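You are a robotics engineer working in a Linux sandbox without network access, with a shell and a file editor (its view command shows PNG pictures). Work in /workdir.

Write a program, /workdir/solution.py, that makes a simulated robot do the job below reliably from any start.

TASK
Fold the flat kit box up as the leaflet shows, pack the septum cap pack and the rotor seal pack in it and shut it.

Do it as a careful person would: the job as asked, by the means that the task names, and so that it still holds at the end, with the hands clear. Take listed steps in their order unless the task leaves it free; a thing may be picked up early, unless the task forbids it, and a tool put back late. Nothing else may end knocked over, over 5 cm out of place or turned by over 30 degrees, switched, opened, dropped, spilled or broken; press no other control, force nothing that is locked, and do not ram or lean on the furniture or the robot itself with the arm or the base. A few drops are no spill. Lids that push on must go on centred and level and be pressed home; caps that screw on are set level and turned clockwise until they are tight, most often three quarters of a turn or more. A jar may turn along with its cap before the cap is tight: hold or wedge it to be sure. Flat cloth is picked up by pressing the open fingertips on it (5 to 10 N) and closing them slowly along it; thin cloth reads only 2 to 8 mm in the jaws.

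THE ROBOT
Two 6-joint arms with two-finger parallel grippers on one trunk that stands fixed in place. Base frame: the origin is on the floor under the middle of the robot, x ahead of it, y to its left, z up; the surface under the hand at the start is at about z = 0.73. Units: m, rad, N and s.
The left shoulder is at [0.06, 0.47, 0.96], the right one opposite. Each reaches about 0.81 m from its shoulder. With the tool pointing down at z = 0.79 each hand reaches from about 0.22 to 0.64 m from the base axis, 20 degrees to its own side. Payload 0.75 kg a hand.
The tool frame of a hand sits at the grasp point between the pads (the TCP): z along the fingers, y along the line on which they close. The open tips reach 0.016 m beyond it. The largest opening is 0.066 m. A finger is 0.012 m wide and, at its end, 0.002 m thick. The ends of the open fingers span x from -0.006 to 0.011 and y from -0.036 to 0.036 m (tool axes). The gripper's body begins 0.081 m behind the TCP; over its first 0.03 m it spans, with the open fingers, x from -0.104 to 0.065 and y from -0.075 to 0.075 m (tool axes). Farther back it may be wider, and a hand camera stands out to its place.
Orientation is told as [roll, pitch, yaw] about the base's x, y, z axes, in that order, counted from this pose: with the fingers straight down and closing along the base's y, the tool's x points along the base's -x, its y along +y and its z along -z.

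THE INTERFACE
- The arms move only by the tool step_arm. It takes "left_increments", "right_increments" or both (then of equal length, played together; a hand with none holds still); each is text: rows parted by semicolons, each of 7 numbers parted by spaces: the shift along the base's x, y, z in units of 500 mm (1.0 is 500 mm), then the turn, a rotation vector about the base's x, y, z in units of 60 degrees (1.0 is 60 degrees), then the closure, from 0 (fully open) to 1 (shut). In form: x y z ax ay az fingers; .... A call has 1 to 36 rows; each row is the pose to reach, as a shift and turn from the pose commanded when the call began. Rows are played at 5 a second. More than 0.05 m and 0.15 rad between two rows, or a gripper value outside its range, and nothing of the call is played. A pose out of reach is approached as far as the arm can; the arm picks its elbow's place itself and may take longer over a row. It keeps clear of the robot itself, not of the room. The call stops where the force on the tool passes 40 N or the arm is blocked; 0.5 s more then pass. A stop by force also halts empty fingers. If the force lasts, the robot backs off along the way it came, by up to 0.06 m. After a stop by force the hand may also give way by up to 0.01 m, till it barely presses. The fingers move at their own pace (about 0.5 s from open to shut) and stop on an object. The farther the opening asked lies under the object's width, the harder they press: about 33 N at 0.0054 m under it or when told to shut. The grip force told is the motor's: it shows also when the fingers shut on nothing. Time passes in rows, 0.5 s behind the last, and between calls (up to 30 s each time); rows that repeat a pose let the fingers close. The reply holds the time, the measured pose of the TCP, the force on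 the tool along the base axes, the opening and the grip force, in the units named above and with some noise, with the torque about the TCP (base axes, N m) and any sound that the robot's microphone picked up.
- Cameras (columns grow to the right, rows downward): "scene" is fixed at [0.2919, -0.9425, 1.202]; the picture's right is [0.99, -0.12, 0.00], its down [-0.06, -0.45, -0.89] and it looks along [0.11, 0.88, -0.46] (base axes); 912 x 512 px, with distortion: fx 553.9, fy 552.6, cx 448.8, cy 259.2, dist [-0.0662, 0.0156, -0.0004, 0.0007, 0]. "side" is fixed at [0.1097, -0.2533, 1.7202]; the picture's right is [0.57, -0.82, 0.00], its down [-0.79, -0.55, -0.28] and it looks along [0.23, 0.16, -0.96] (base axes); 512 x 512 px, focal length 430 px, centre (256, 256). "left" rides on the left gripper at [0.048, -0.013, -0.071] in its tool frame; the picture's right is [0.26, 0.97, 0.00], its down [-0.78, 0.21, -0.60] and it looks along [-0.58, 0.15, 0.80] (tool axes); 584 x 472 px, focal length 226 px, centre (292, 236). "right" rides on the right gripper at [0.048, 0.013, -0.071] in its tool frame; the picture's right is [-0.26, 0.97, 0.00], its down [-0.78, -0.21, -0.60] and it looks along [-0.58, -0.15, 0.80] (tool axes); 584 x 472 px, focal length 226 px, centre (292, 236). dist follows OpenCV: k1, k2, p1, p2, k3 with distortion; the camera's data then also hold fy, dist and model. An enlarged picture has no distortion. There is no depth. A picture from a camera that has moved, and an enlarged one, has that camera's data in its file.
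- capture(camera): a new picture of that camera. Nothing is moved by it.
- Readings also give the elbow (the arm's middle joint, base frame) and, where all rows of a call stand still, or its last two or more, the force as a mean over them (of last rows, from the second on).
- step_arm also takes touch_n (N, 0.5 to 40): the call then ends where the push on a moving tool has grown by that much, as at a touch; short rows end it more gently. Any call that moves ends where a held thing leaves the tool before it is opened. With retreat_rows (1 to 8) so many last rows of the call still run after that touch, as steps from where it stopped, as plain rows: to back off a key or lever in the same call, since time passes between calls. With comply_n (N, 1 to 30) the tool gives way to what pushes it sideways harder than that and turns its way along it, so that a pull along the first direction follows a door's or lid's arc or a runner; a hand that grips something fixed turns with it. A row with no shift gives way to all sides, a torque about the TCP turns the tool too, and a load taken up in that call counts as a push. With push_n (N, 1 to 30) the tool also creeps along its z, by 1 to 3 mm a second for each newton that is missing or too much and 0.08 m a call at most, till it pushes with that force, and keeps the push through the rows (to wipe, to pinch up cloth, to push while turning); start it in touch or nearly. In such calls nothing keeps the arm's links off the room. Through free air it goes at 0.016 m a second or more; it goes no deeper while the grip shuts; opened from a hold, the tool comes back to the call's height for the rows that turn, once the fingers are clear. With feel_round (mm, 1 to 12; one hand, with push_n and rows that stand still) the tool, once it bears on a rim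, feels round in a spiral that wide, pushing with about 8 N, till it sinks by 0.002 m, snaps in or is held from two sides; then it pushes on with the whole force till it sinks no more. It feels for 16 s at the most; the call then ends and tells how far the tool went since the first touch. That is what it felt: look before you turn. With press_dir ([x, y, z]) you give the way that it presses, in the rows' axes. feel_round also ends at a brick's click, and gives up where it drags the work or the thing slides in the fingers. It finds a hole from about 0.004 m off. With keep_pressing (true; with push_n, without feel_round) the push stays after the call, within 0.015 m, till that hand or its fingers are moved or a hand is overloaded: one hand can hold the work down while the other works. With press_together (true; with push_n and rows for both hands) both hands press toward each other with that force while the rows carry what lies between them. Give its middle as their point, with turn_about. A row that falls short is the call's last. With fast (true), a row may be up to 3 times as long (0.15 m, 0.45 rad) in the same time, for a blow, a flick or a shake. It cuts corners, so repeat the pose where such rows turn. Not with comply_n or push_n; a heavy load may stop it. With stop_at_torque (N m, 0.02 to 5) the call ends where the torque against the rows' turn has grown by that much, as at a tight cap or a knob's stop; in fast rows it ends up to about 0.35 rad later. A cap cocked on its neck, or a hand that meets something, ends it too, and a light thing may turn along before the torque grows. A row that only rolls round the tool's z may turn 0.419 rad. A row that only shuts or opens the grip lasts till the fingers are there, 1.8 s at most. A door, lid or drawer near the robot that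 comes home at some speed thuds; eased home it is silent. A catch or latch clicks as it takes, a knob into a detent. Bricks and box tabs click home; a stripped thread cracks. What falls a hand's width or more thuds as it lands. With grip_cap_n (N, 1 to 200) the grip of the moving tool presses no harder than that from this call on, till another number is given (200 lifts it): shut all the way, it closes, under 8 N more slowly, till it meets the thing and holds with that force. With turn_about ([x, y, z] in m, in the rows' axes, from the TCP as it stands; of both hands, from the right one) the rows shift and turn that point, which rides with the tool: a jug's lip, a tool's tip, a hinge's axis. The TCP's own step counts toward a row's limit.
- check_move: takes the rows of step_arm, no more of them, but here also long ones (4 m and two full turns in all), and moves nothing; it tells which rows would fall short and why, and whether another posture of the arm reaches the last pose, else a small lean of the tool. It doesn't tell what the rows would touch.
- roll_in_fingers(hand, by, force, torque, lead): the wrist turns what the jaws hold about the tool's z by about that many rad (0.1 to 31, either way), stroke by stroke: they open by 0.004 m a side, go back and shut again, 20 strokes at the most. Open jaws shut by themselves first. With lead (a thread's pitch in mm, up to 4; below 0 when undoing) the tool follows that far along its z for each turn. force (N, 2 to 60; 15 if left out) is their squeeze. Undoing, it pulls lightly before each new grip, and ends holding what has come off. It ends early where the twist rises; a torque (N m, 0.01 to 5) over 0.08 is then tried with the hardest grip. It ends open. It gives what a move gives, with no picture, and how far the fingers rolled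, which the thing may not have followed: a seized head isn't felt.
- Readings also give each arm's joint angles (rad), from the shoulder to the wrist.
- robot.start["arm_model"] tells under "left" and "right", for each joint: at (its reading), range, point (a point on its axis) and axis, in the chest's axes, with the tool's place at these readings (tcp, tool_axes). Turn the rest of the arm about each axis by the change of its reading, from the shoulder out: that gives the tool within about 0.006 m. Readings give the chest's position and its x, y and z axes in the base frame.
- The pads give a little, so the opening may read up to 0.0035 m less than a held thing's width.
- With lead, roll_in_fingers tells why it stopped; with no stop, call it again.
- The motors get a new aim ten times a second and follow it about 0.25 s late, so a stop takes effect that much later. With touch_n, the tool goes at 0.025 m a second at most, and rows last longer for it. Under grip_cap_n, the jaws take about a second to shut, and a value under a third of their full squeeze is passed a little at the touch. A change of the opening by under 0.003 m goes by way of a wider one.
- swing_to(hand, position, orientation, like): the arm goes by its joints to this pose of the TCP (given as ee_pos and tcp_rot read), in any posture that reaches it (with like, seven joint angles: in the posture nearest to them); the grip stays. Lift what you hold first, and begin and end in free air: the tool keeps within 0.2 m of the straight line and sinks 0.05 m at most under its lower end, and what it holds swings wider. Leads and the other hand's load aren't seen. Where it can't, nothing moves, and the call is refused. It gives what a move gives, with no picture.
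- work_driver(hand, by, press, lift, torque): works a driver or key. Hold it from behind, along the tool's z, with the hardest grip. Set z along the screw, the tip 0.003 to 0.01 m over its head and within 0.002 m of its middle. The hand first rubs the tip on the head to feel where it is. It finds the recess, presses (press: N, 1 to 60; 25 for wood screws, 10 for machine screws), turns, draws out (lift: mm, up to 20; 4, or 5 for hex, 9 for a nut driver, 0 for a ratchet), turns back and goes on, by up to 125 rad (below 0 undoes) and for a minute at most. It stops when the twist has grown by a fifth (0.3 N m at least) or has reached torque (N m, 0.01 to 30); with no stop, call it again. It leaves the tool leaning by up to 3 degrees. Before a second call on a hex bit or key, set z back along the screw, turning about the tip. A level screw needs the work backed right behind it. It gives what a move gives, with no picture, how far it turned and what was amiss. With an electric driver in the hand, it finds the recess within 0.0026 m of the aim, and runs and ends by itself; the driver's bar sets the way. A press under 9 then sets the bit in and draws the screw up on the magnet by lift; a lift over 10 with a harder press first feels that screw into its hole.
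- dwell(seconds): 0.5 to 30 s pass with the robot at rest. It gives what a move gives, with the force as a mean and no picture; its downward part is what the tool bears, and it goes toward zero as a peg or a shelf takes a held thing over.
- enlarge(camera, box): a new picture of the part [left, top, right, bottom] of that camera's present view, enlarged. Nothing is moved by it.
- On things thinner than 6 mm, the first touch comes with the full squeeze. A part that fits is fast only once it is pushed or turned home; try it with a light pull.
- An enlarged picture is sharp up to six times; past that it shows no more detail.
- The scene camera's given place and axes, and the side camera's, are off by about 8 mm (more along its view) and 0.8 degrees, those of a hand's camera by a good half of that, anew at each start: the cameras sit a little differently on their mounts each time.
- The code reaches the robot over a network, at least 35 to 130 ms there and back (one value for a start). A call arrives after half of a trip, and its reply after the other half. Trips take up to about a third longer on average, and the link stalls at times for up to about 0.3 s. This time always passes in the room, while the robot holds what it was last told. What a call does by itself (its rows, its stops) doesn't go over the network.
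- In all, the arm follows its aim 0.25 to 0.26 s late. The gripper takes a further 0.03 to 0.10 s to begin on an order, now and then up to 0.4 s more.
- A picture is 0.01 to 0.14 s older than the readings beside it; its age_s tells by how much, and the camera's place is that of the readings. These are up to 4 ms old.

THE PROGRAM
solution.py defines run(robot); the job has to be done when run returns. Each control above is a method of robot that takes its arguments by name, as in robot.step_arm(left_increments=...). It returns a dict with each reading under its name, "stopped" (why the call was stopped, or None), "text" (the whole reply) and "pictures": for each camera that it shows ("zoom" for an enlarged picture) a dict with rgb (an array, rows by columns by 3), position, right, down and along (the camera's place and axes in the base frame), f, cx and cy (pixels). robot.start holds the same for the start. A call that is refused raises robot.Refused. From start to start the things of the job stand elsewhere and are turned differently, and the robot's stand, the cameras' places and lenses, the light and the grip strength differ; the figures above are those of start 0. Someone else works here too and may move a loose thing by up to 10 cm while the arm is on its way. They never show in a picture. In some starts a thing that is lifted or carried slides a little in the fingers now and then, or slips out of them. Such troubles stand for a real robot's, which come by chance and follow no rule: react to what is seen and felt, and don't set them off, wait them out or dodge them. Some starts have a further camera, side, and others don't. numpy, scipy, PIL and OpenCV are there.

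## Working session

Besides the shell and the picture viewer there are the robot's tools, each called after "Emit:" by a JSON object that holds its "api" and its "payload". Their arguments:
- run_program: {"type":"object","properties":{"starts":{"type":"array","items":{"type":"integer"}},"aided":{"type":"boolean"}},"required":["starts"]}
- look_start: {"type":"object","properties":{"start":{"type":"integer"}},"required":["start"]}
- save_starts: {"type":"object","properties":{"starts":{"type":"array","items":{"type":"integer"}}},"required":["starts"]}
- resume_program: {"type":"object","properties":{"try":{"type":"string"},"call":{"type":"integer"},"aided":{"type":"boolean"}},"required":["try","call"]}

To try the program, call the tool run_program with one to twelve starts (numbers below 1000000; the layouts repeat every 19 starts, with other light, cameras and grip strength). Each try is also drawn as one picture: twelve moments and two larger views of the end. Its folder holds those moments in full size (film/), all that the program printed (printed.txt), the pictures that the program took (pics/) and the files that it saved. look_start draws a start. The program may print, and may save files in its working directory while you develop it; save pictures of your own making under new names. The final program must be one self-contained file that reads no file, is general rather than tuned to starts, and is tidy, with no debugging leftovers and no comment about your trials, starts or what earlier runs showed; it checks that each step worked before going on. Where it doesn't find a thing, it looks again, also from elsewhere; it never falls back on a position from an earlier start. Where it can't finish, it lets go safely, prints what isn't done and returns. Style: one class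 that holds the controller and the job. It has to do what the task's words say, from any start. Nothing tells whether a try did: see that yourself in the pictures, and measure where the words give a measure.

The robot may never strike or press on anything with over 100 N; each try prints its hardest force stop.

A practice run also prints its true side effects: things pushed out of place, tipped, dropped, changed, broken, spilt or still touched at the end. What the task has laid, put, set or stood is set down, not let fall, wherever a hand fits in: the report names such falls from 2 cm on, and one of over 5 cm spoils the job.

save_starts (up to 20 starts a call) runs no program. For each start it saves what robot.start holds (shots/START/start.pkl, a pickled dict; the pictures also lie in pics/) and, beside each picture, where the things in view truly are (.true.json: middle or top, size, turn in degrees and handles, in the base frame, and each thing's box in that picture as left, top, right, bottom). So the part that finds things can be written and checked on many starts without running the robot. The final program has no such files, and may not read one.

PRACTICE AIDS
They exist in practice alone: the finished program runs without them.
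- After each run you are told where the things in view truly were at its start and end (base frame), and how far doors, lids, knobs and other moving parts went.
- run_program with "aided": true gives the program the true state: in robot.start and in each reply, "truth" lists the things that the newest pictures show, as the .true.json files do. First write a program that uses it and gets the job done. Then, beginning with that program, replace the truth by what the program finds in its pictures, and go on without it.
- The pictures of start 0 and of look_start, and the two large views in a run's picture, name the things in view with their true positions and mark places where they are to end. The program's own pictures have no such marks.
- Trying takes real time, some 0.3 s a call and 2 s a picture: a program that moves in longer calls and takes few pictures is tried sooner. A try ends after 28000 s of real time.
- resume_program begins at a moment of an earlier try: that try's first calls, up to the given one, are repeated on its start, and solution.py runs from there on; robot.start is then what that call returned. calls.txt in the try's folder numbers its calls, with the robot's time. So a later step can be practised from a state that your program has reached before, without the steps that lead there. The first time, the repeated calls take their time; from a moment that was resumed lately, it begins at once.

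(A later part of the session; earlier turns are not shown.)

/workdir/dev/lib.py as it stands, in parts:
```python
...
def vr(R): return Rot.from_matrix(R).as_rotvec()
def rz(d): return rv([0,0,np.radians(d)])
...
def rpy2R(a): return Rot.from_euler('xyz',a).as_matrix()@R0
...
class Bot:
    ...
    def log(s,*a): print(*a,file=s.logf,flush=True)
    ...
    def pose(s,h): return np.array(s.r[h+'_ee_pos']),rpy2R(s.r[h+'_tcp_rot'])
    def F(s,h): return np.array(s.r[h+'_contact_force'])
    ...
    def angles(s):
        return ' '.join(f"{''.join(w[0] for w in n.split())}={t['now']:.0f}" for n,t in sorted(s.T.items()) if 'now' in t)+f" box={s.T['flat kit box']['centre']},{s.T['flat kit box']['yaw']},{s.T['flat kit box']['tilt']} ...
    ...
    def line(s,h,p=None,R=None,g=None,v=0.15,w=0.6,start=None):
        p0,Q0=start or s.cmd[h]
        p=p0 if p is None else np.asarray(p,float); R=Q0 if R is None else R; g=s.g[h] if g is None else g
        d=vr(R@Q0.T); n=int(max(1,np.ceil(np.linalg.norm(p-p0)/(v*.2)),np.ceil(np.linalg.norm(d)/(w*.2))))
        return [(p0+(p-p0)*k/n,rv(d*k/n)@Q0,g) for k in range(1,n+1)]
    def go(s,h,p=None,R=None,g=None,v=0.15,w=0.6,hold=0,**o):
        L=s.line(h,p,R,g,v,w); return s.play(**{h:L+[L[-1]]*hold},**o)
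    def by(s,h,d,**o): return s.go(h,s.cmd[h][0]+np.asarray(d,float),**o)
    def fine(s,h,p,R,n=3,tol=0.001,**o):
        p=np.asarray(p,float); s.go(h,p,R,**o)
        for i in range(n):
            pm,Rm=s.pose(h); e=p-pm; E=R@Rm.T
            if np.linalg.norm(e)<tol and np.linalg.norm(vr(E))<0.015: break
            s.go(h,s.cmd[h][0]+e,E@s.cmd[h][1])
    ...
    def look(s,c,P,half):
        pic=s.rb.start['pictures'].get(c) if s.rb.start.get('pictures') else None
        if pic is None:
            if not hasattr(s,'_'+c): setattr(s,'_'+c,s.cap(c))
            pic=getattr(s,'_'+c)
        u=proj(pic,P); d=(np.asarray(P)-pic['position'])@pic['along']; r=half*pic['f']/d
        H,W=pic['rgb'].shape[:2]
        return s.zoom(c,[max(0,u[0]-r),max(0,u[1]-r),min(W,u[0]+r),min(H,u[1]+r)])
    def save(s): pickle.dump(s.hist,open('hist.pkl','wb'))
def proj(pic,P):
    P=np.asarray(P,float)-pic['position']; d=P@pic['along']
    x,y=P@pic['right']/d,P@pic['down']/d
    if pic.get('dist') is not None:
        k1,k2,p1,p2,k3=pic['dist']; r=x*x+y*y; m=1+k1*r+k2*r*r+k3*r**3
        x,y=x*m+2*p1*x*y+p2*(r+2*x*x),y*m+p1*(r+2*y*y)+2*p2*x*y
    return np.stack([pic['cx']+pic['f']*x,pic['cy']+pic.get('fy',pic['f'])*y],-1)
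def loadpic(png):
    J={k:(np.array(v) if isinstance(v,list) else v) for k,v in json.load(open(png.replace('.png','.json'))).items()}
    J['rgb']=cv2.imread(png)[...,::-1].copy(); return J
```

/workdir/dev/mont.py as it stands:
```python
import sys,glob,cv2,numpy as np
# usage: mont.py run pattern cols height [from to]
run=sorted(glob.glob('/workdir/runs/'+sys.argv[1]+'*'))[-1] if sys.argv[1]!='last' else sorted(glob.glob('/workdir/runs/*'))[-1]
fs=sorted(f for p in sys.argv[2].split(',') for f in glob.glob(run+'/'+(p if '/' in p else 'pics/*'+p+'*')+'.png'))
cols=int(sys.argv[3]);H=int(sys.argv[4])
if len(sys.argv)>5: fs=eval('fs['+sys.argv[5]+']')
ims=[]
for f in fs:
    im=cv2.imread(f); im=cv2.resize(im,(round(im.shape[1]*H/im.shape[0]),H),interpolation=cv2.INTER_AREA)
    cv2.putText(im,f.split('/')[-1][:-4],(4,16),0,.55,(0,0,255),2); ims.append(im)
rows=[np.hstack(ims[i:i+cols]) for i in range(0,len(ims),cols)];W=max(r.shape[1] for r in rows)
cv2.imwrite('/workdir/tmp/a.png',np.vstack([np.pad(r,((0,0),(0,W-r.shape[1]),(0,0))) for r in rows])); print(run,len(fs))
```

View /workdir/tmp/a.png

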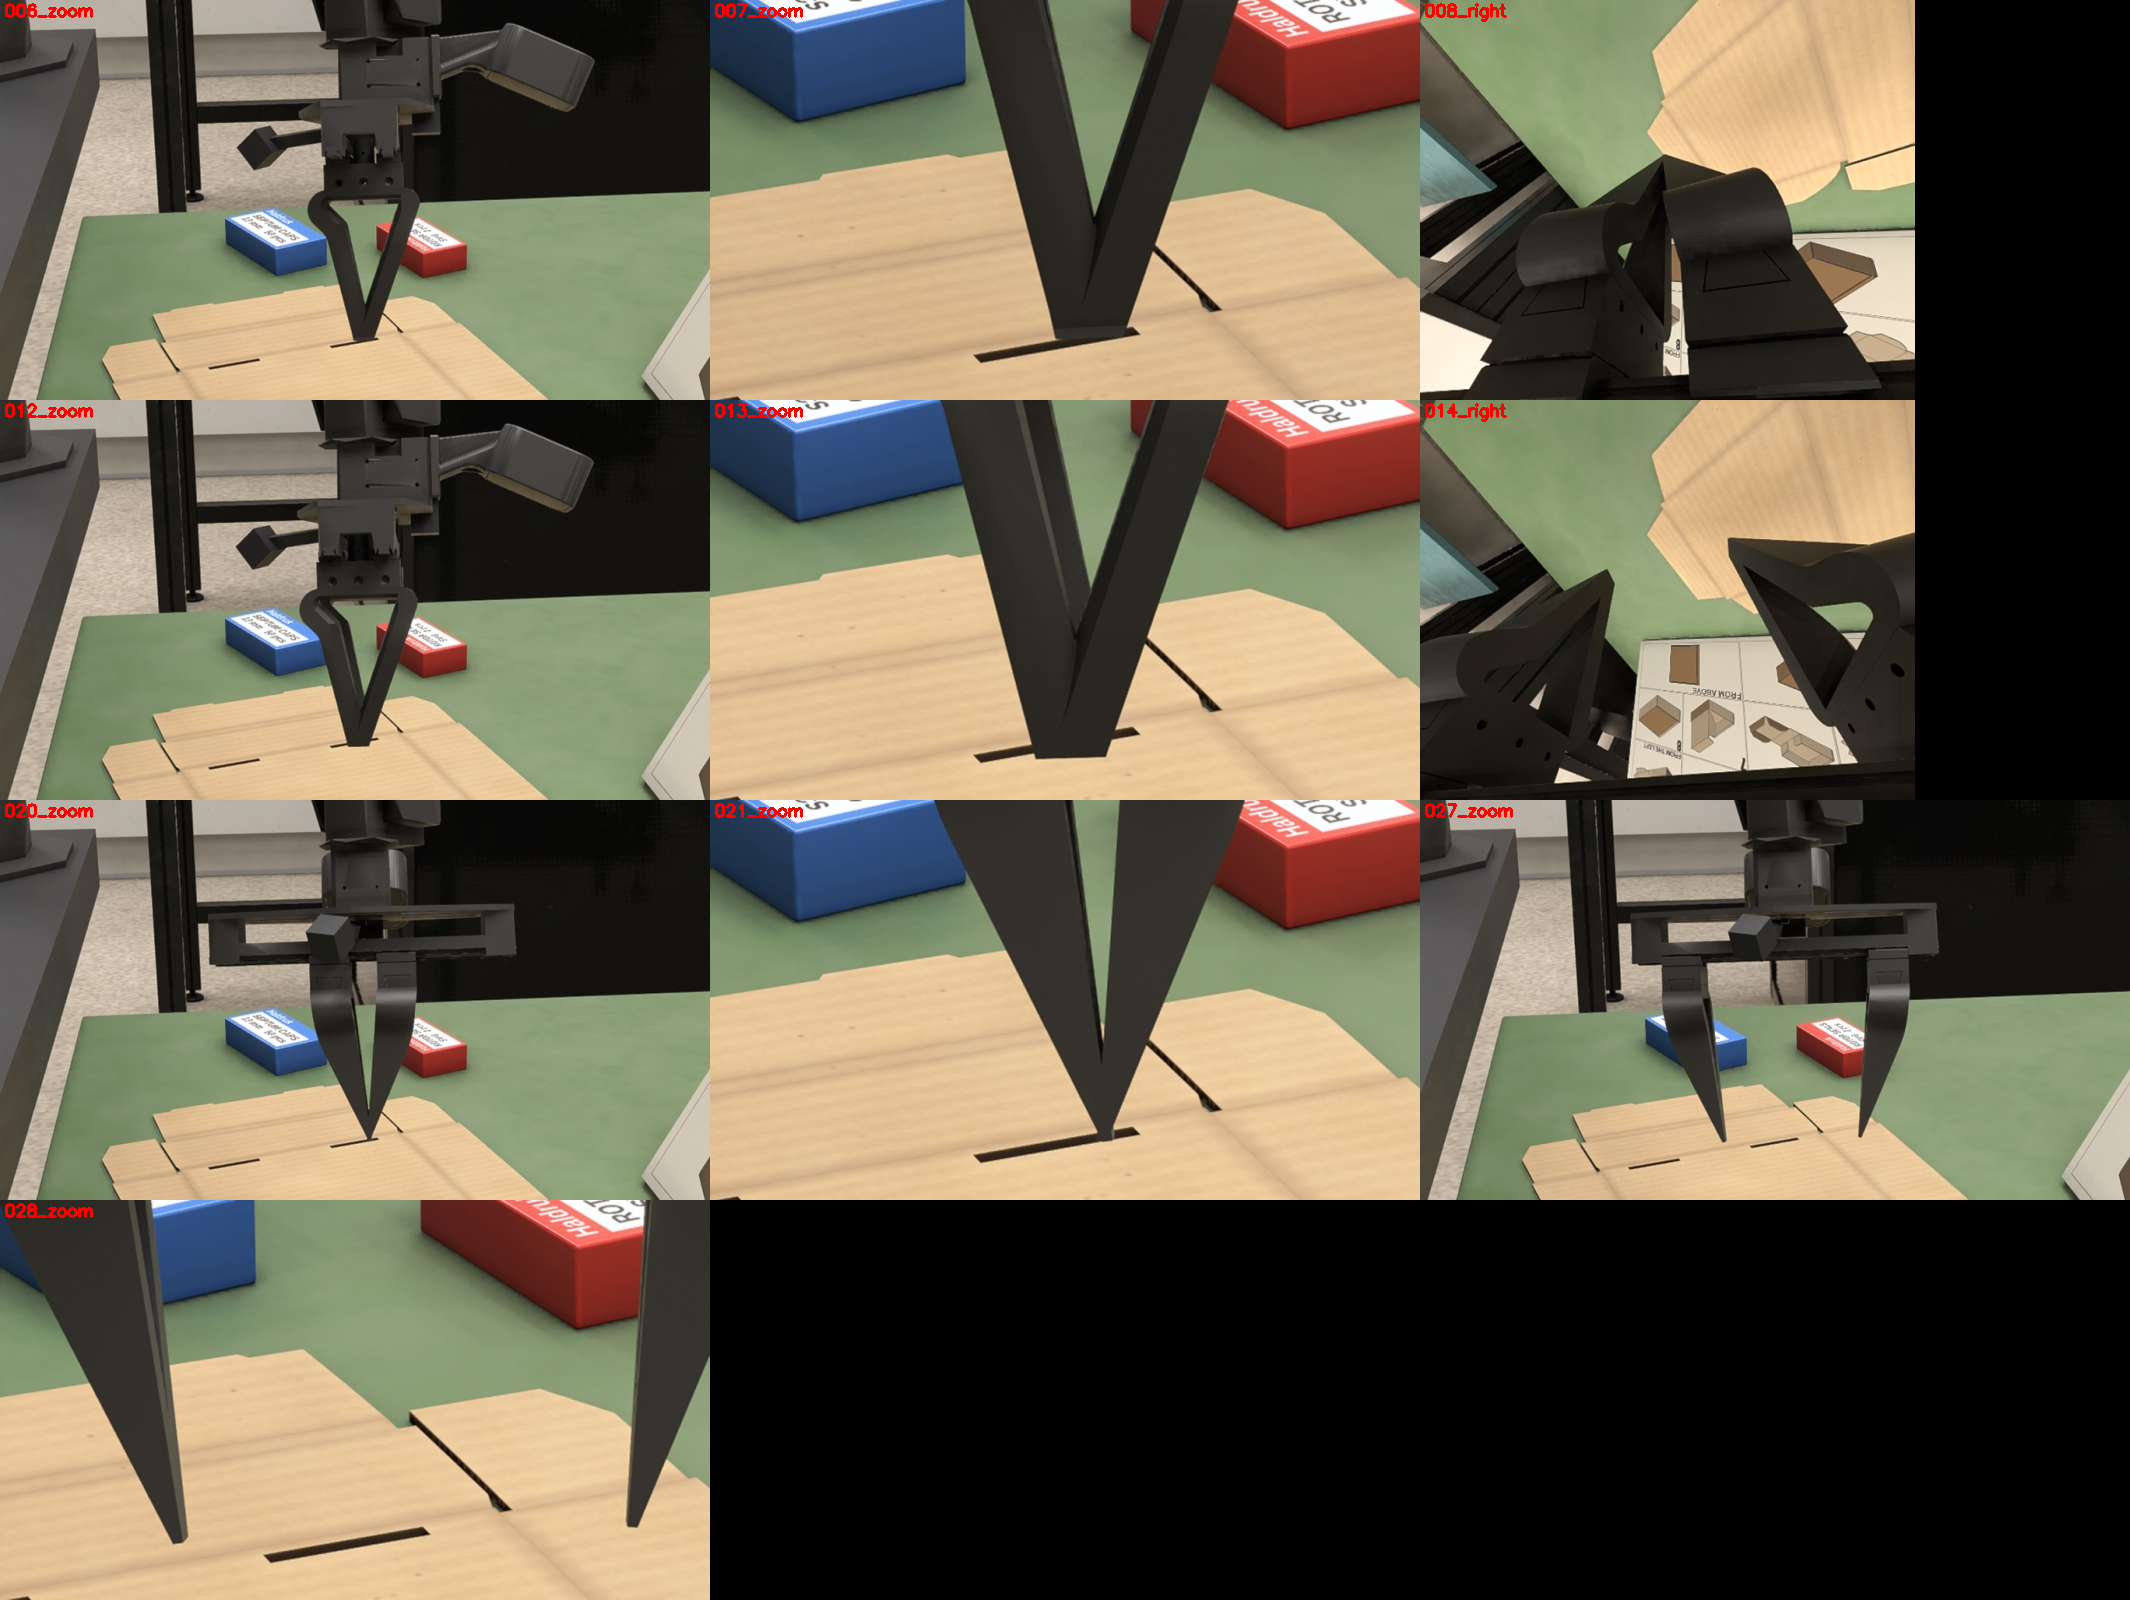

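```bash
cd /workdir; cat >> dev/lib.py <<'EOF'
class Frame:
    def __init__(s,b):
        t=b.T['flat kit box']; s.o=np.array([*t['centre'][:2],0.73]); s.R=rz(t['yaw']-180)
    def p(s,x,y,z): return s.o+s.R@np.array([x,y,z])/1000
    def d(s,*v): return s.R@np.array(v,float)
    def inv(s,p): return s.R.T@(p-s.o)*1000
    def tool(s,z,y): return s.R@tool(z,y)
TIP=np.array([0.0025,0,0.016])
def tcp(tip,R): return tip-R@TIP
def tip(b,h): p,R=b.pose(h); return p+R@TIP
def sind(a): return np.sin(np.radians(a))
def cosd(a): return np.cos(np.radians(a))
EOF
cat > solution.py <<'EOF'
import sys; sys.path.insert(0,'/workdir/dev')
from lib import *
def run(robot):
    b=Bot(robot); B=Frame(b)
    def st(h,tag=''): b.log(b.n,tag,h,B.inv(tip(b,h)).round(1),'cmd',B.inv(b.cmd[h][0]+b.cmd[h][1]@TIP).round(1),'F',b.F(h),b.angles())
    b.go('right',B.p(100,-200,220),g=1)
    RL=B.tool([0,-sind(25),-cosd(25)],[0,1,0])
    b.go('left',tcp(B.p(0,50,150),RL),RL,g=1)
    b.fine('left',tcp(B.p(0,50,25),RL),RL); st('left')
    b.by('left',[0,0,-.04],touch_n=4); st('left','touch')
    b.by('left',[0,0,-.008]); st('left','press')
    RR=B.tool([-sind(35),0,-cosd(35)],[-1,0,0])
    b.go('right',tcp(B.p(150,-55,120),RR),RR)
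    b.fine('right',tcp(B.p(150,-55,25),RR),RR); st('right')
    b.by('right',[0,0,-.04],touch_n=4); st('right','touch')
    b.look('scene',B.p(120,-55,10),.06)
    for i in range(8):
        b.by('right',B.d(-.006,0,0),v=0.03); 
        if i%2: b.look('scene',B.p(120,-55,10),.06)
        st('right','push')
    for i in range(8):
        b.by('right',B.d(-.002,0,.004),v=0.03); 
        if i%2: b.look('scene',B.p(120,-55,10),.06)
        st('right','lift')
    b.save()
EOF
```

```text
(no output)
```

Emit:
{"api": "run_program", "payload": {"starts": [4], "aided": true}}

```text
start 4: the program ran to its end; ended at 30 s after 38 calls; force stops 0; side effects: kit box is still touched; picture: runs/005_start4/film.png
truly, at the start (base frame, m): flat kit box middle [0.373, -0.091, 0.731], turned -164.0 degrees; septum cap pack middle [0.349, 0.176, 0.742], turned -64.0 degrees; flat kit box inside top [0.374, -0.093, 0.733], turned -164.0 degrees; rotor seal pack middle [0.469, 0.15, 0.741], turned 113.0 degrees; flat kit box right side middle [0.272, -0.121, 0.731], turned to -0.0 degrees (shut 90.0, open 0.0); flat kit box front wall middle [0.346, 0.001, 0.731], turned to -0.0 degrees (shut 90.0, open 0.0); flat kit box back wall middle [0.4, -0.183, 0.731], turned to -0.0 degrees (shut 90.0, open 0.0); flat kit box right front ear middle [0.245, -0.027, 0.731], turned to -0.0 degrees (shut 90.0, open 0.0); flat kit box right back ear middle [0.298, -0.212, 0.731], turned to 0.0 degrees (shut 90.0, open 0.0); flat kit box wall top middle [0.339, 0.027, 0.731], turned to -0.0 degrees (shut 90.0, open 0.0); flat kit box left side middle [0.475, -0.062, 0.731], turned to -0.0 degrees (shut 90.0, open 0.0); flat kit box inner wall middle [0.331, 0.053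, 0.731], turned to 0.0 degrees (shut 90.0, open 0.0); flat kit box left front ear middle [0.447, 0.032, 0.731], turned to -0.0 degrees (shut 90.0, open 0.0); flat kit box left back ear middle [0.501, -0.153, 0.731], turned to 0.0 degrees (shut 90.0, open 0.0); flat kit box lid middle [0.425, -0.27, 0.731], turned to 0.0 degrees (shut 90.0, open 0.0); flat kit box right lid wing middle [0.335, -0.3, 0.731], turned to 0.0 degrees (shut 90.0, open 0.0)
truly, at the end (base frame, m): flat kit box middle [0.376, -0.096, 0.731], turned -164.0 degrees; septum cap pack middle [0.349, 0.176, 0.742], turned -64.0 degrees; flat kit box inside top [0.376, -0.097, 0.733], turned -164.0 degrees; rotor seal pack middle [0.469, 0.15, 0.741], turned 113.0 degrees; flat kit box front wall middle [0.349, -0.003, 0.732], turned to 0.0 degrees (shut 90.0, open 0.0); flat kit box wall top middle [0.342, 0.023, 0.732], turned to -0.0 degrees (shut 90.0, open 0.0); flat kit box inner wall middle [0.334, 0.049, 0.732], turned to -0.0 degrees (shut 90.0, open 0.0); flat kit box left front ear middle [0.45, 0.027, 0.732], turned to 0.0 degrees (shut 90.0, open 0.0); flat kit box right front ear middle [0.247, -0.031, 0.732], turned to 0.0 degrees (shut 90.0, open 0.0); flat kit box left back ear middle [0.503, -0.158, 0.732], turned to 0.0 degrees (shut 90.0, open 0.0); flat kit box left side middle [0.477, -0.066, 0.732], turned to 0.0 degrees (shut 90.0, open 0.0); flat kit box back wall middle [0.402, -0.188, 0.731], turned to 0.0 degrees (shut 90.0, open 0.0); flat kit box right side middle [0.274, -0.125, 0.732], turned to 0.0 degrees (shut 90.0, open 0.0); flat kit box left lid wing middle [0.519, -0.251, 0.731], turned to 0.0 degrees (shut 90.0, open 0.0); flat kit box lid middle [0.427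, -0.275, 0.731], turned to -0.0 degrees (shut 90.0, open 0.0); flat kit box right back ear middle [0.301, -0.216, 0.732], turned to 0.0 degrees (shut 90.0, open 0.0)
truly, parts that move: flat kit box right side turns from 90 (shut) to 0 (open) degrees: -0 at the start, -0 to -0 on the way, 0 at the end; flat kit box front wall turns from 90 (shut) to 0 (open) degrees: -0 at the start, -0 to -0 on the way, 0 at the end; flat kit box back wall turns from 90 (shut) to 0 (open) degrees: -0 at the start, -0 to -0 on the way, 0 at the end; flat kit box right front ear turns from 90 (shut) to 0 (open) degrees: -0 at the start, -0 to -0 on the way, 0 at the end; flat kit box right back ear turns from 90 (shut) to 0 (open) degrees: 0 at the start, 0 to 0 on the way, 0 at the end; flat kit box wall top turns from 90 (shut) to 0 (open) degrees: -0 at the start, -0 to -0 on the way, -0 at the end; flat kit box left side turns from 90 (shut) to 0 (open) degrees: -0 at the start, -0 to -0 on the way, 0 at the end; flat kit box inner wall turns from 90 (shut) to 0 (open) degrees: 0 at the start, 0 to 0 on the way, -0 at the end
```

```bash
cd /workdir; python3 dev/mont.py last zoom 3 280; cat $(ls -d runs/* | tail -1)/log.txt
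```

```text
/workdir/runs/005_start4 9
5  left [-0.6 49.5 24.4] cmd [ 2.5 43.1 28.2] F [-8.8 11.9  2.8] bw=-0 fw=-0 iw=0 lbe=0 lfe=-0 llw=0 ls=-0 l=0 lf=0 rbe=0 rfe=-0 rlw=0 rs=-0 wt=-0 box=[0.373, -0.091, 0.731],-164.0,0
  stopped: stopped in row 2 (left hand): the force on the tool changed by as much as was asked; the commanded pose now lies on the row's line, as far along as the tool got
6 touch left [ 0.3 47.6  8.3] cmd [ 0.3 47.6  8.3] F [ 0.6 -0.6 -0.5] bw=-0 fw=0 iw=-0 lbe=0 lfe=0 llw=0 ls=0 l=0 lf=0 rbe=0 rfe=0 rlw=0 rs=0 wt=-0 box=[0.375, -0.094, 0.732],-164.0,0
7 press left [ 0.5 47.   8.1] cmd [ 0.3 47.6  0.3] F [-7.2 11.7  9.4] bw=-0 fw=0 iw=-0 lbe=0 lfe=0 llw=0 ls=0 l=0 lf=0 rbe=0 rfe=0 rlw=0 rs=0 wt=-0 box=[0.375, -0.094, 0.731],-164.0,0
12  right [ 117.8 -126.1   69.7] cmd [ 266.6  180.9 -128.8] F [-14.7  -7.3   1.6] bw=-0 fw=0 iw=-0 lbe=0 lfe=0 llw=0 ls=0 l=-0 lf=0 rbe=0 rfe=0 rlw=0 rs=0 wt=-0 box=[0.375, -0.095, 0.731],-164.0,0
  stopped: stopped in row 1 (right hand): the force on the tool changed by as much as was asked; the commanded pose now lies on the row's line, as far along as the tool got
13 touch right [ 114.1 -126.6   58.3] cmd [ 114.1 -126.6   58.3] F [20.8 10.2 -4.3] bw=-0 fw=0 iw=-0 lbe=0 lfe=0 llw=0 ls=0 l=-0 lf=0 rbe=0 rfe=0 rlw=0 rs=0 wt=-0 box=[0.376, -0.095, 0.731],-164.0,0
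15 push right [ 108.1 -126.2   58.1] cmd [ 108.1 -126.6   58.3] F [26.7 13.7 -4.3] bw=-0 fw=0 iw=-0 lbe=0 lfe=0 llw=0 ls=0 l=-0 lf=0 rbe=0 rfe=0 rlw=0 rs=0 wt=-0 box=[0.376, -0.095, 0.731],-164.0,0
17 push right [ 102.8 -126.1   58.8] cmd [ 102.1 -126.6   58.3] F [22.3 12.  -4.9] bw=-0 fw=0 iw=-0 lbe=0 lfe=0 llw=0 ls=0 l=-0 lf=0 rbe=0 rfe=0 rlw=0 rs=0 wt=-0 box=[0.376, -0.095, 0.731],-164.0,0
18 push right [  96.5 -126.4   58.1] cmd [  96.1 -126.6   58.3] F [26.2 13.7 -3.3] bw=0 fw=0 iw=-0 lbe=0 lfe=0 llw=0 ls=0 l=-0 lf=0 rbe=0 rfe=0 rlw=0 rs=0 wt=-0 box=[0.376, -0.095, 0.731],-164.0,0
20 push right [  90.6 -126.5   59.5] cmd [  90.1 -126.6   58.3] F [25.4 13.9 -4.3] bw=0 fw=0 iw=-0 lbe=0 lfe=0 llw=0 ls=0 l=-0 lf=0 rbe=0 rfe=0 rlw=0 rs=0 wt=-0 box=[0.376, -0.096, 0.731],-164.0,0
21 push right [  84.7 -126.8   60.2] cmd [  84.1 -126.6   58.3] F [23.8 12.5 -4.2] bw=0 fw=0 iw=-0 lbe=0 lfe=0 llw=0 ls=0 l=-0 lf=0 rbe=0 rfe=0 rlw=0 rs=0 wt=-0 box=[0.376, -0.096, 0.731],-164.0,0
23 push right [  78.1 -126.2   60.1] cmd [  78.1 -126.6   58.3] F [22.7 10.4 -4.6] bw=0 fw=0 iw=-0 lbe=0 lfe=0 llw=0 ls=0 l=-0 lf=-0 rbe=0 rfe=0 rlw=0 rs=0 wt=-0 box=[0.376, -0.096, 0.731],-164.0,0
24 push right [  72.3 -126.1   60.2] cmd [  72.1 -126.6   58.3] F [21.8 11.8 -4.1] bw=0 fw=0 iw=-0 lbe=0 lfe=0 llw=0 ls=0 l=-0 lf=-0 rbe=0 rfe=0 rlw=0 rs=0 wt=-0 box=[0.376, -0.096, 0.731],-164.0,0
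26 push right [  66.3 -126.6   60.1] cmd [  66.1 -126.6   58.3] F [21.  10.4 -4.5] bw=0 fw=0 iw=-0 lbe=0 lfe=0 llw=0 ls=0 l=-0 lf=-0 rbe=0 rfe=0 rlw=0 rs=0 wt=-0 box=[0.376, -0.096, 0.731],-164.0,0
27 lift right [  65.3 -126.6   63.5] cmd [  64.1 -126.6   62.3] F [19.6  9.8 -5.6] bw=0 fw=0 iw=-0 lbe=0 lfe=0 llw=0 ls=0 l=-0 lf=-0 rbe=0 rfe=0 rlw=0 rs=0 wt=-0 box=[0.376, -0.096, 0.731],-164.0,0
29 lift right [  64.2 -126.3   68.5] cmd [  62.1 -126.6   66.3] F [19.3 10.  -5.3] bw=0 fw=0 iw=-0 lbe=0 lfe=0 llw=0 ls=0 l=-0 lf=-0 rbe=0 rfe=0 rlw=0 rs=0 wt=-0 box=[0.376, -0.096, 0.731],-164.0,0
30 lift right [  61.6 -126.1   72.5] cmd [  60.1 -126.6   70.3] F [18.8 10.8 -4.5] bw=0 fw=0 iw=-0 lbe=0 lfe=0 llw=0 ls=0 l=-0 lf=-0 rbe=0 rfe=0 rlw=0 rs=0 wt=-0 box=[0.376, -0.096, 0.731],-164.0,0
32 lift right [  60.5 -126.3   76. ] cmd [  58.1 -126.6   74.3] F [18.5 10.1 -5.2] bw=0 fw=0 iw=-0 lbe=0 lfe=0 llw=0 ls=0 l=-0 lf=-0 rbe=0 rfe=0 rlw=0 rs=0 wt=-0 box=[0.376, -0.096, 0.731],-164.0,0
33 lift right [  57.7 -125.5   79.3] cmd [  56.1 -126.6   78.3] F [18.   9.2 -4.8] bw=0 fw=0 iw=-0 lbe=0 lfe=0 llw=0 ls=0 l=-0 lf=0 rbe=0 rfe=0 rlw=0 rs=0 wt=-0 box=[0.376, -0.096, 0.731],-164.0,0
35 lift right [  57.1 -125.2   84.6] cmd [  54.1 -126.6   82.3] F [18.   9.2 -5.6] bw=0 fw=0 iw=-0 lbe=0 lfe=0 llw=0 ls=0 l=-0 lf=0 rbe=0 rfe=0 rlw=0 rs=0 wt=-0 box=[0.376, -0.096, 0.731],-164.0,0
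36 lift right [  55.6 -125.6   89.2] cmd [  52.1 -126.6   86.3] F [17.2  9.5 -4.5] bw=0 fw=0 iw=-0 lbe=0 lfe=0 llw=0 ls=0 l=-0 lf=0 rbe=0 rfe=0 rlw=0 rs=0 wt=-0 box=[0.376, -0.096, 0.731],-164.0,0
38 lift right [  54.3 -125.8   92.4] cmd [  50.1 -126.6   90.3] F [17.6  8.8 -4.6] bw=0 fw=0 iw=-0 lbe=0 lfe=0 llw=0 ls=0 l=-0 lf=0 rbe=0 rfe=0 rlw=0 rs=0 wt=-0 box=[0.376, -0.096, 0.731],-164.0,0
```

View /workdir/tmp/a.png

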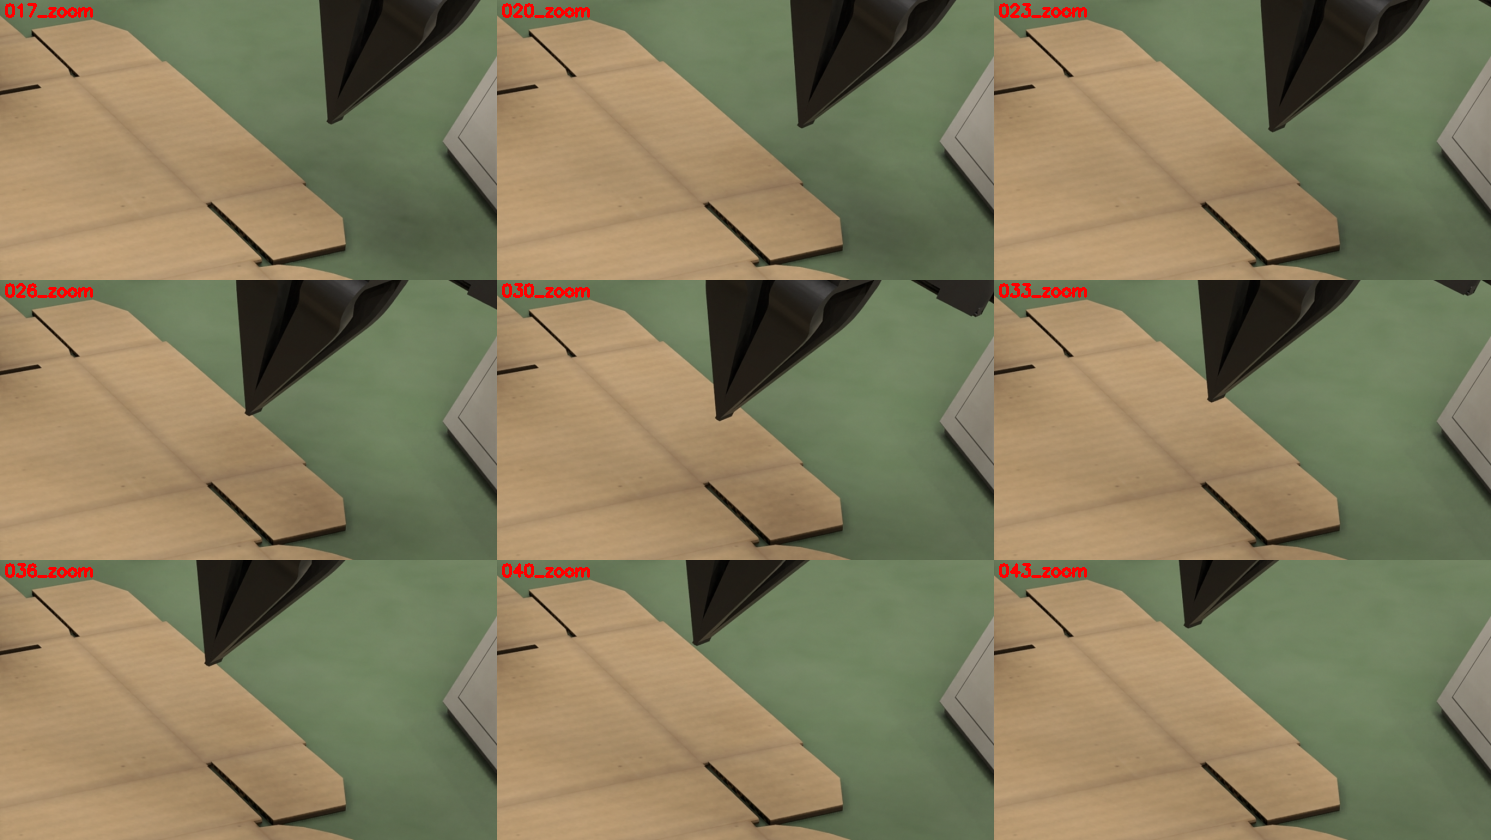

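```bash
cd /workdir; cat >> dev/lib.py <<'EOF'
SH={'left':np.array([0.06,0.47,0.96]),'right':np.array([0.06,-0.47,0.96])}
SG={'left':-1,'right':1}
LU,LF,LW,OFF=np.hypot(.3,.06),0.3,0.1997,np.arctan2(.06,.3)
QLO=np.array([-3.054,-1.815,0.035,-3.054,-1.8326,-3.054]);QHI=np.array([3.054,1.2217,3.1067,3.054,2.199,3.054])
def Z(a): c,s=np.cos(a),np.sin(a); return np.array([[c,-s,0],[s,c,0],[0,0,1]])
def Y(a): c,s=np.cos(a),np.sin(a); return np.array([[c,0,s],[0,1,0],[-s,0,c]])
def q6(q): return np.delete(np.asarray(q,float),2) if len(q)==7 else np.asarray(q,float)
def fk(h,q,full=False):
    q=q6(q); g=SG[h]; A=Z(g*q[0]); e=SH[h]+A@Y(q[1]+OFF)@[0,0,LU]; Bm=A@Y(q[1]+q[2]); w=e+Bm@[0,0,LF]
    R=Bm@Z(g*q[3])@Y(q[4])@Z(g*q[5])
    return (w+R[:,2]*LW,R,e,w) if full else (w+R[:,2]*LW,R)
def ik(h,p,R,near=None):
    g=SG[h]; w=p-R[:,2]*LW-SH[h]; r=np.hypot(*w[:2]); D=np.linalg.norm(w)
    c=(D*D-LU*LU-LF*LF)/(2*LU*LF)
    if abs(c)>1: return None
    bend=np.arccos(c); up=np.arctan2(r,w[2])-np.arctan2(LF*np.sin(bend),LU+LF*c)
    q1=np.arctan2(w[1],w[0]); q2=up-OFF; q3=bend+OFF
    M=(Z(q1)@Y(q2+q3)).T@R
    q5=np.arccos(np.clip(M[2,2],-1,1)); q4=np.arctan2(M[1,2],M[0,2]); q7=np.arctan2(M[2,1],-M[2,0])
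    return np.array([g*q1,q2,q3,g*q4,q5,g*q7])
def margin(h,p,R):
    q=ik(h,p,R)
    return -1 if q is None else min((q-QLO).min(),(QHI-q).min())
EOF
python3 - <<'EOF'
import sys;sys.path.insert(0,'/workdir/dev')
from lib import *
import glob
for run in ['004','005']:
  H=pickle.load(open(glob.glob(f'runs/{run}*/hist.pkl')[0],'rb'))
  for e in H[:14]:
    r=e['r']
    for h in ['right','left'] if run=='005' else ['right']:
        p,R=fk(h,r[h+'_joint angles']); qc=ik(h,*e['cmd'][h])
        print(h[0],((p-r[h+'_ee_pos'])*1000).round(1),vr(R@rpy2R(r[h+'_tcp_rot']).T).round(3),None if qc is None else (q6(r[h+'_joint angles'])-qc).round(3),r[h+'_contact_force'])
EOF
```

```text
r [ 0.5  0.4 -0.1] [0.    0.001 0.001] [ 0.001 -0.002 -0.007  0.012  0.012 -0.007] [6.5, 5.4, -0.3]
r [ 0.2  0.1 -0.6] [-0.001  0.001  0.001] [ 0.003 -0.005 -0.004  0.011  0.01  -0.013] [6.4, 5.1, 1.7]
r [ 0.4  0.4 -0.5] [ 0.    -0.     0.001] [ 0.005 -0.009 -0.003  0.009  0.008 -0.013] [3.2, 2.4, 1.9]
r [ 0.4  0.2 -0.1] [ 0.     0.002 -0.001] [ 0.003 -0.013 -0.001  0.008  0.004 -0.014] [3.1, 1.9, 1.9]
r [0.6 0.8 0.4] [ 0.002 -0.001  0.001] [-0.002 -0.004  0.     0.003  0.002 -0.008] [2.4, 1.2, -3.4]
r [0.6 0.7 0.4] [ 0.002 -0.001  0.001] [-0.004 -0.008  0.003  0.006  0.003 -0.015] [-0.3, -0.4, -2.5]
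r [0.4 0.6 0.3] [ 0.001 -0.     0.001] [-0.004 -0.012  0.006  0.009  0.    -0.009] [3.0, 1.7, 0.2]
r [ 0.4  0.4 -0.2] [-0.002  0.001  0.002] [-0.006 -0.002 -0.01   0.02   0.026 -0.017] [-5.9, -3.8, -0.1]
r [ 0.4  0.1 -0. ] [-0.001  0.001  0.002] [-0.012 -0.006 -0.017  0.027  0.035 -0.028] [-2.1, -1.6, 3.0]
r [0.2 0.5 0.2] [-0.001  0.001  0.003] [-0.007 -0.007 -0.024  0.025  0.036 -0.027] [2.1, 1.2, 5.5]
r [0.2 0.6 0. ] [-0.001  0.001  0.001] [-0.003 -0.005 -0.026  0.022  0.036 -0.023] [2.0, 1.3, 3.8]
r [0.7 0.1 0.2] [-0.     0.     0.001] [-0.011  0.003 -0.008  0.024  0.025 -0.029] [-5.8, -2.8, -3.6]
r [ 0.3  0.2 -0.1] [-0.002  0.     0.001] [-0.012  0.005 -0.013  0.025  0.039 -0.03 ] [-3.0, -1.7, -1.4]
r [ 0.1  0.  -0.2] [-0.002  0.     0.001] [-0.014  0.007 -0.019  0.026  0.04  -0.03 ] [-0.7, 0.1, 1.0]
r [ 0.2 -0.3 -0.6] [ 0.     0.002 -0.   ] [ 0.     0.002 -0.003  0.011  0.007  0.004] [-15.8, -7.7, -4.2]
l [0.3 0.1 0. ] [0.001 0.001 0.   ] [-0.001  0.001 -0.002 -0.     0.002 -0.001] [1.1, 0.5, 0.6]
r [ 0.4 -0.2  0.1] [-0.001  0.001 -0.   ] [ 0.     0.002 -0.006  0.011  0.007  0.004] [-13.5, -7.4, -3.5]
l [ 0.3 -0.1 -0.5] [ 0.     0.001 -0.   ] [ 0.003 -0.013  0.033 -0.014 -0.004  0.01 ] [-7.7, 12.4, 0.2]
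r [ 0.7 -0.2 -0.5] [-0.001  0.001 -0.   ] [ 0.     0.004 -0.008  0.011  0.007  0.004] [-12.5, -5.5, -2.0]
l [-0.   0.  -0.9] [0.002 0.002 0.001] [ 0.003 -0.013  0.024 -0.014 -0.011  0.016] [1.9, -3.0, 4.5]
r [ 0.6 -0.3 -0.2] [-0.001  0.001 -0.   ] [ 0.     0.004 -0.008  0.011  0.007  0.004] [-11.1, -4.8, -3.0]
l [ 0.5 -0.5  0.3] [-0.    -0.001 -0.001] [ 0.007 -0.013  0.035 -0.026 -0.021  0.026] [-7.6, 11.4, 2.5]
r [ 0.6 -0.3 -0.3] [-0.001  0.001 -0.   ] [ 0.     0.004 -0.008  0.011  0.007  0.004] [-11.5, -4.5, -1.7]
l [-0.4 -0.3 -0.7] [-0.     0.002  0.001] [ 0.006 -0.009  0.032 -0.012 -0.016  0.012] [-8.8, 11.9, 2.8]
r [0.4 0.8 0.1] [0.    0.    0.001] [ 0.002  0.004 -0.01   0.011  0.012  0.003] [-11.7, -5.3, -2.8]
l [ 0.2 -0.2 -0.2] [-0.     0.001 -0.002] [-0.001  0.002 -0.002  0.003  0.002 -0.005] [0.6, -0.6, -0.5]
r [ 0.3  0.6 -0.2] [ 0.001 -0.001  0.001] [ 0.002  0.004 -0.008  0.011  0.003  0.003] [8.6, 4.4, 2.3]
l [-0.  -0.2 -0.4] [ 0.     0.001 -0.001] [-0.001 -0.013 -0.002 -0.001  0.014 -0.   ] [-7.2, 11.7, 9.4]
r [-0.  -0.2 -0.5] [-0.002  0.001  0.001] None [-7.5, -3.6, 0.8]
l [-0.1 -0.6  0.2] [ 0.     0.001 -0.001] [-0.001 -0.013 -0.004  0.     0.014 -0.001] [-5.7, 9.6, 9.1]
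r [ 0.2  0.3 -0.2] [ 0.001 -0.001 -0.   ] None [12.2, 6.8, 0.8]
l [-0.3 -0.2 -0.8] [ 0.     0.001 -0.001] [-0.001 -0.011 -0.004  0.     0.012 -0.001] [-5.8, 8.3, 8.0]
r [ 0.   0.5 -0.4] [0.002 0.001 0.002] None [-16.4, -7.9, 1.1]
l [-0.1 -0.4 -0.5] [ 0.     0.    -0.001] [-0.001 -0.011 -0.005  0.     0.012 -0.001] [-5.5, 8.3, 8.8]
r [-0.   0.2 -0.9] [-0.001  0.001  0.001] None [-1.5, -0.8, 1.7]
l [-0.2 -0.3 -0.5] [ 0.     0.    -0.001] [-0.001 -0.011 -0.005  0.     0.012 -0.001] [-4.8, 7.4, 7.9]
r [ 0.1 -0.   0.2] [ 0.    -0.     0.001] None [-14.7, -7.3, 1.6]
l [-0.2 -0.3 -0.5] [ 0.     0.    -0.001] [-0.001 -0.011 -0.005  0.     0.012 -0.001] [-4.5, 7.6, 8.2]
r [ 0.2  0.3 -0. ] [-0.     0.     0.003] [ 0.001  0.008 -0.017 -0.     0.009 -0.   ] [20.8, 10.2, -4.3]
l [-0.1 -0.1 -0.5] [ 0.     0.002 -0.   ] [-0.001 -0.011 -0.005 -0.001  0.012 -0.   ] [-1.6, 2.9, 1.1]
r [0.2 0.4 0.2] [-0.    -0.001  0.003] [ 0.001  0.021 -0.04   0.002  0.026  0.008] [26.7, 13.7, -4.3]
l [-0.1 -0.  -0.5] [ 0.     0.002 -0.   ] [-0.001 -0.011 -0.005 -0.001  0.012 -0.   ] [-0.8, 1.6, 1.0]
```

```bash
cd /workdir; python3 - <<'EOF'
import sys;sys.path.insert(0,'/workdir/dev')
from lib import *
def ray(pic,u,v):
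    K=np.array([[pic['f'],0,pic['cx']],[0,pic.get('fy',pic['f']),pic['cy']],[0,0,1]])
    x,y=cv2.undistortPoints(np.array([[[u,v]]],float),K,np.array(pic.get('dist',np.zeros(5)),float))[0,0]
    return pic['along']+x*pic['right']+y*pic['down']
def onz(pic,u,v,z): d=ray(pic,u,v); return pic['position']+d*(z-pic['position'][2])/d[2]
p=loadpic('shots/0/pics/000_scene.png')
for z in (.82,.833): print(onz(p,275,480,z),onz(p,337,135,z))
# top views of all starts
out=[]
for i in range(19):
    pic=loadpic(f'shots/{i}/pics/000_side.png')
    Yg,Xg=np.meshgrid(np.arange(.55,-.65,-.0028),np.arange(.9,.1,-.0028))
    uv=proj(pic,np.dstack([Xg,Yg,Xg*0+.73])).astype('f')
    im=cv2.remap(pic['rgb'],uv[...,0],uv[...,1],cv2.INTER_LINEAR)[...,::-1].copy()
    for x in np.arange(.2,.9,.1): cv2.line(im,(0,int((.9-x)/.0028)),(8,int((.9-x)/.0028)),(0,0,255),1)
    cv2.drawMarker(im,(int(.55/.0028),int((.9-.38)/.0028)),(255,0,0),0,8)
    cv2.putText(im,str(i),(10,22),0,.8,(0,0,255),2); out.append(im)
out.append(im*0)
cv2.imwrite('tmp/b.png',np.vstack([np.hstack(out[i:i+4]) for i in range(0,20,4)]))
EOF
cat > solution.py <<'EOF'
import sys; sys.path.insert(0,'/workdir/dev')
from lib import *
def run(robot):
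    b=Bot(robot); B=Frame(b)
    def st(h,tag=''): b.log(b.n,tag,h[0],B.inv(tip(b,h)).round(1),'cmd',B.inv(b.cmd[h][0]+b.cmd[h][1]@TIP).round(1),'F',b.F(h),[b.T[k]['now'] for k in('right side','right back ear')],B.inv(np.array(b.T['flat kit box']['centre'])).round())
    b.go('right',B.p(-100,-200,250),g=1)
    RL=B.tool([0,-sind(35),-cosd(35)],[0,1,0])
    b.go('left',tcp(B.p(-30,40,150),RL),RL,g=1)
    b.fine('left',tcp(B.p(-30,40,25),RL),RL); st('left')
    b.by('left',[0,0,-.04],touch_n=4); st('left','touch')
    b.by('left',[0,0,-.008]); st('left','press')
    RR=B.tool([sind(35),0.2,-cosd(35)],[-1,0,0])
    b.go('right',tcp(B.p(-145,-55,120),RR),RR)
    b.fine('right',tcp(B.p(-145,-55,25),RR),RR); st('right')
    b.by('right',[0,0,-.04],touch_n=4); st('right','touch')
    b.by('right',[0,0,-.004]); st('right','press')
    b.look('scene',B.p(-120,-55,10),.05)
    for i in range(8):
        b.by('right',B.d(.005,0,0),v=0.03); 
        if i%2: b.look('scene',B.p(-120,-55,10),.05)
        st('right','push')
    for i in range(8):
        b.by('right',B.d(.001,0,.004),v=0.03); 
        if i%2: b.look('scene',B.p(-120,-55,10),.05)
        st('right','lift')
    b.save()
EOF
```

```text
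[ 0.1843 -0.5984  0.82  ] [0.1731 0.5655 0.82  ]
[ 0.188  -0.6101  0.833 ] [0.1771 0.5141 0.833 ]
```

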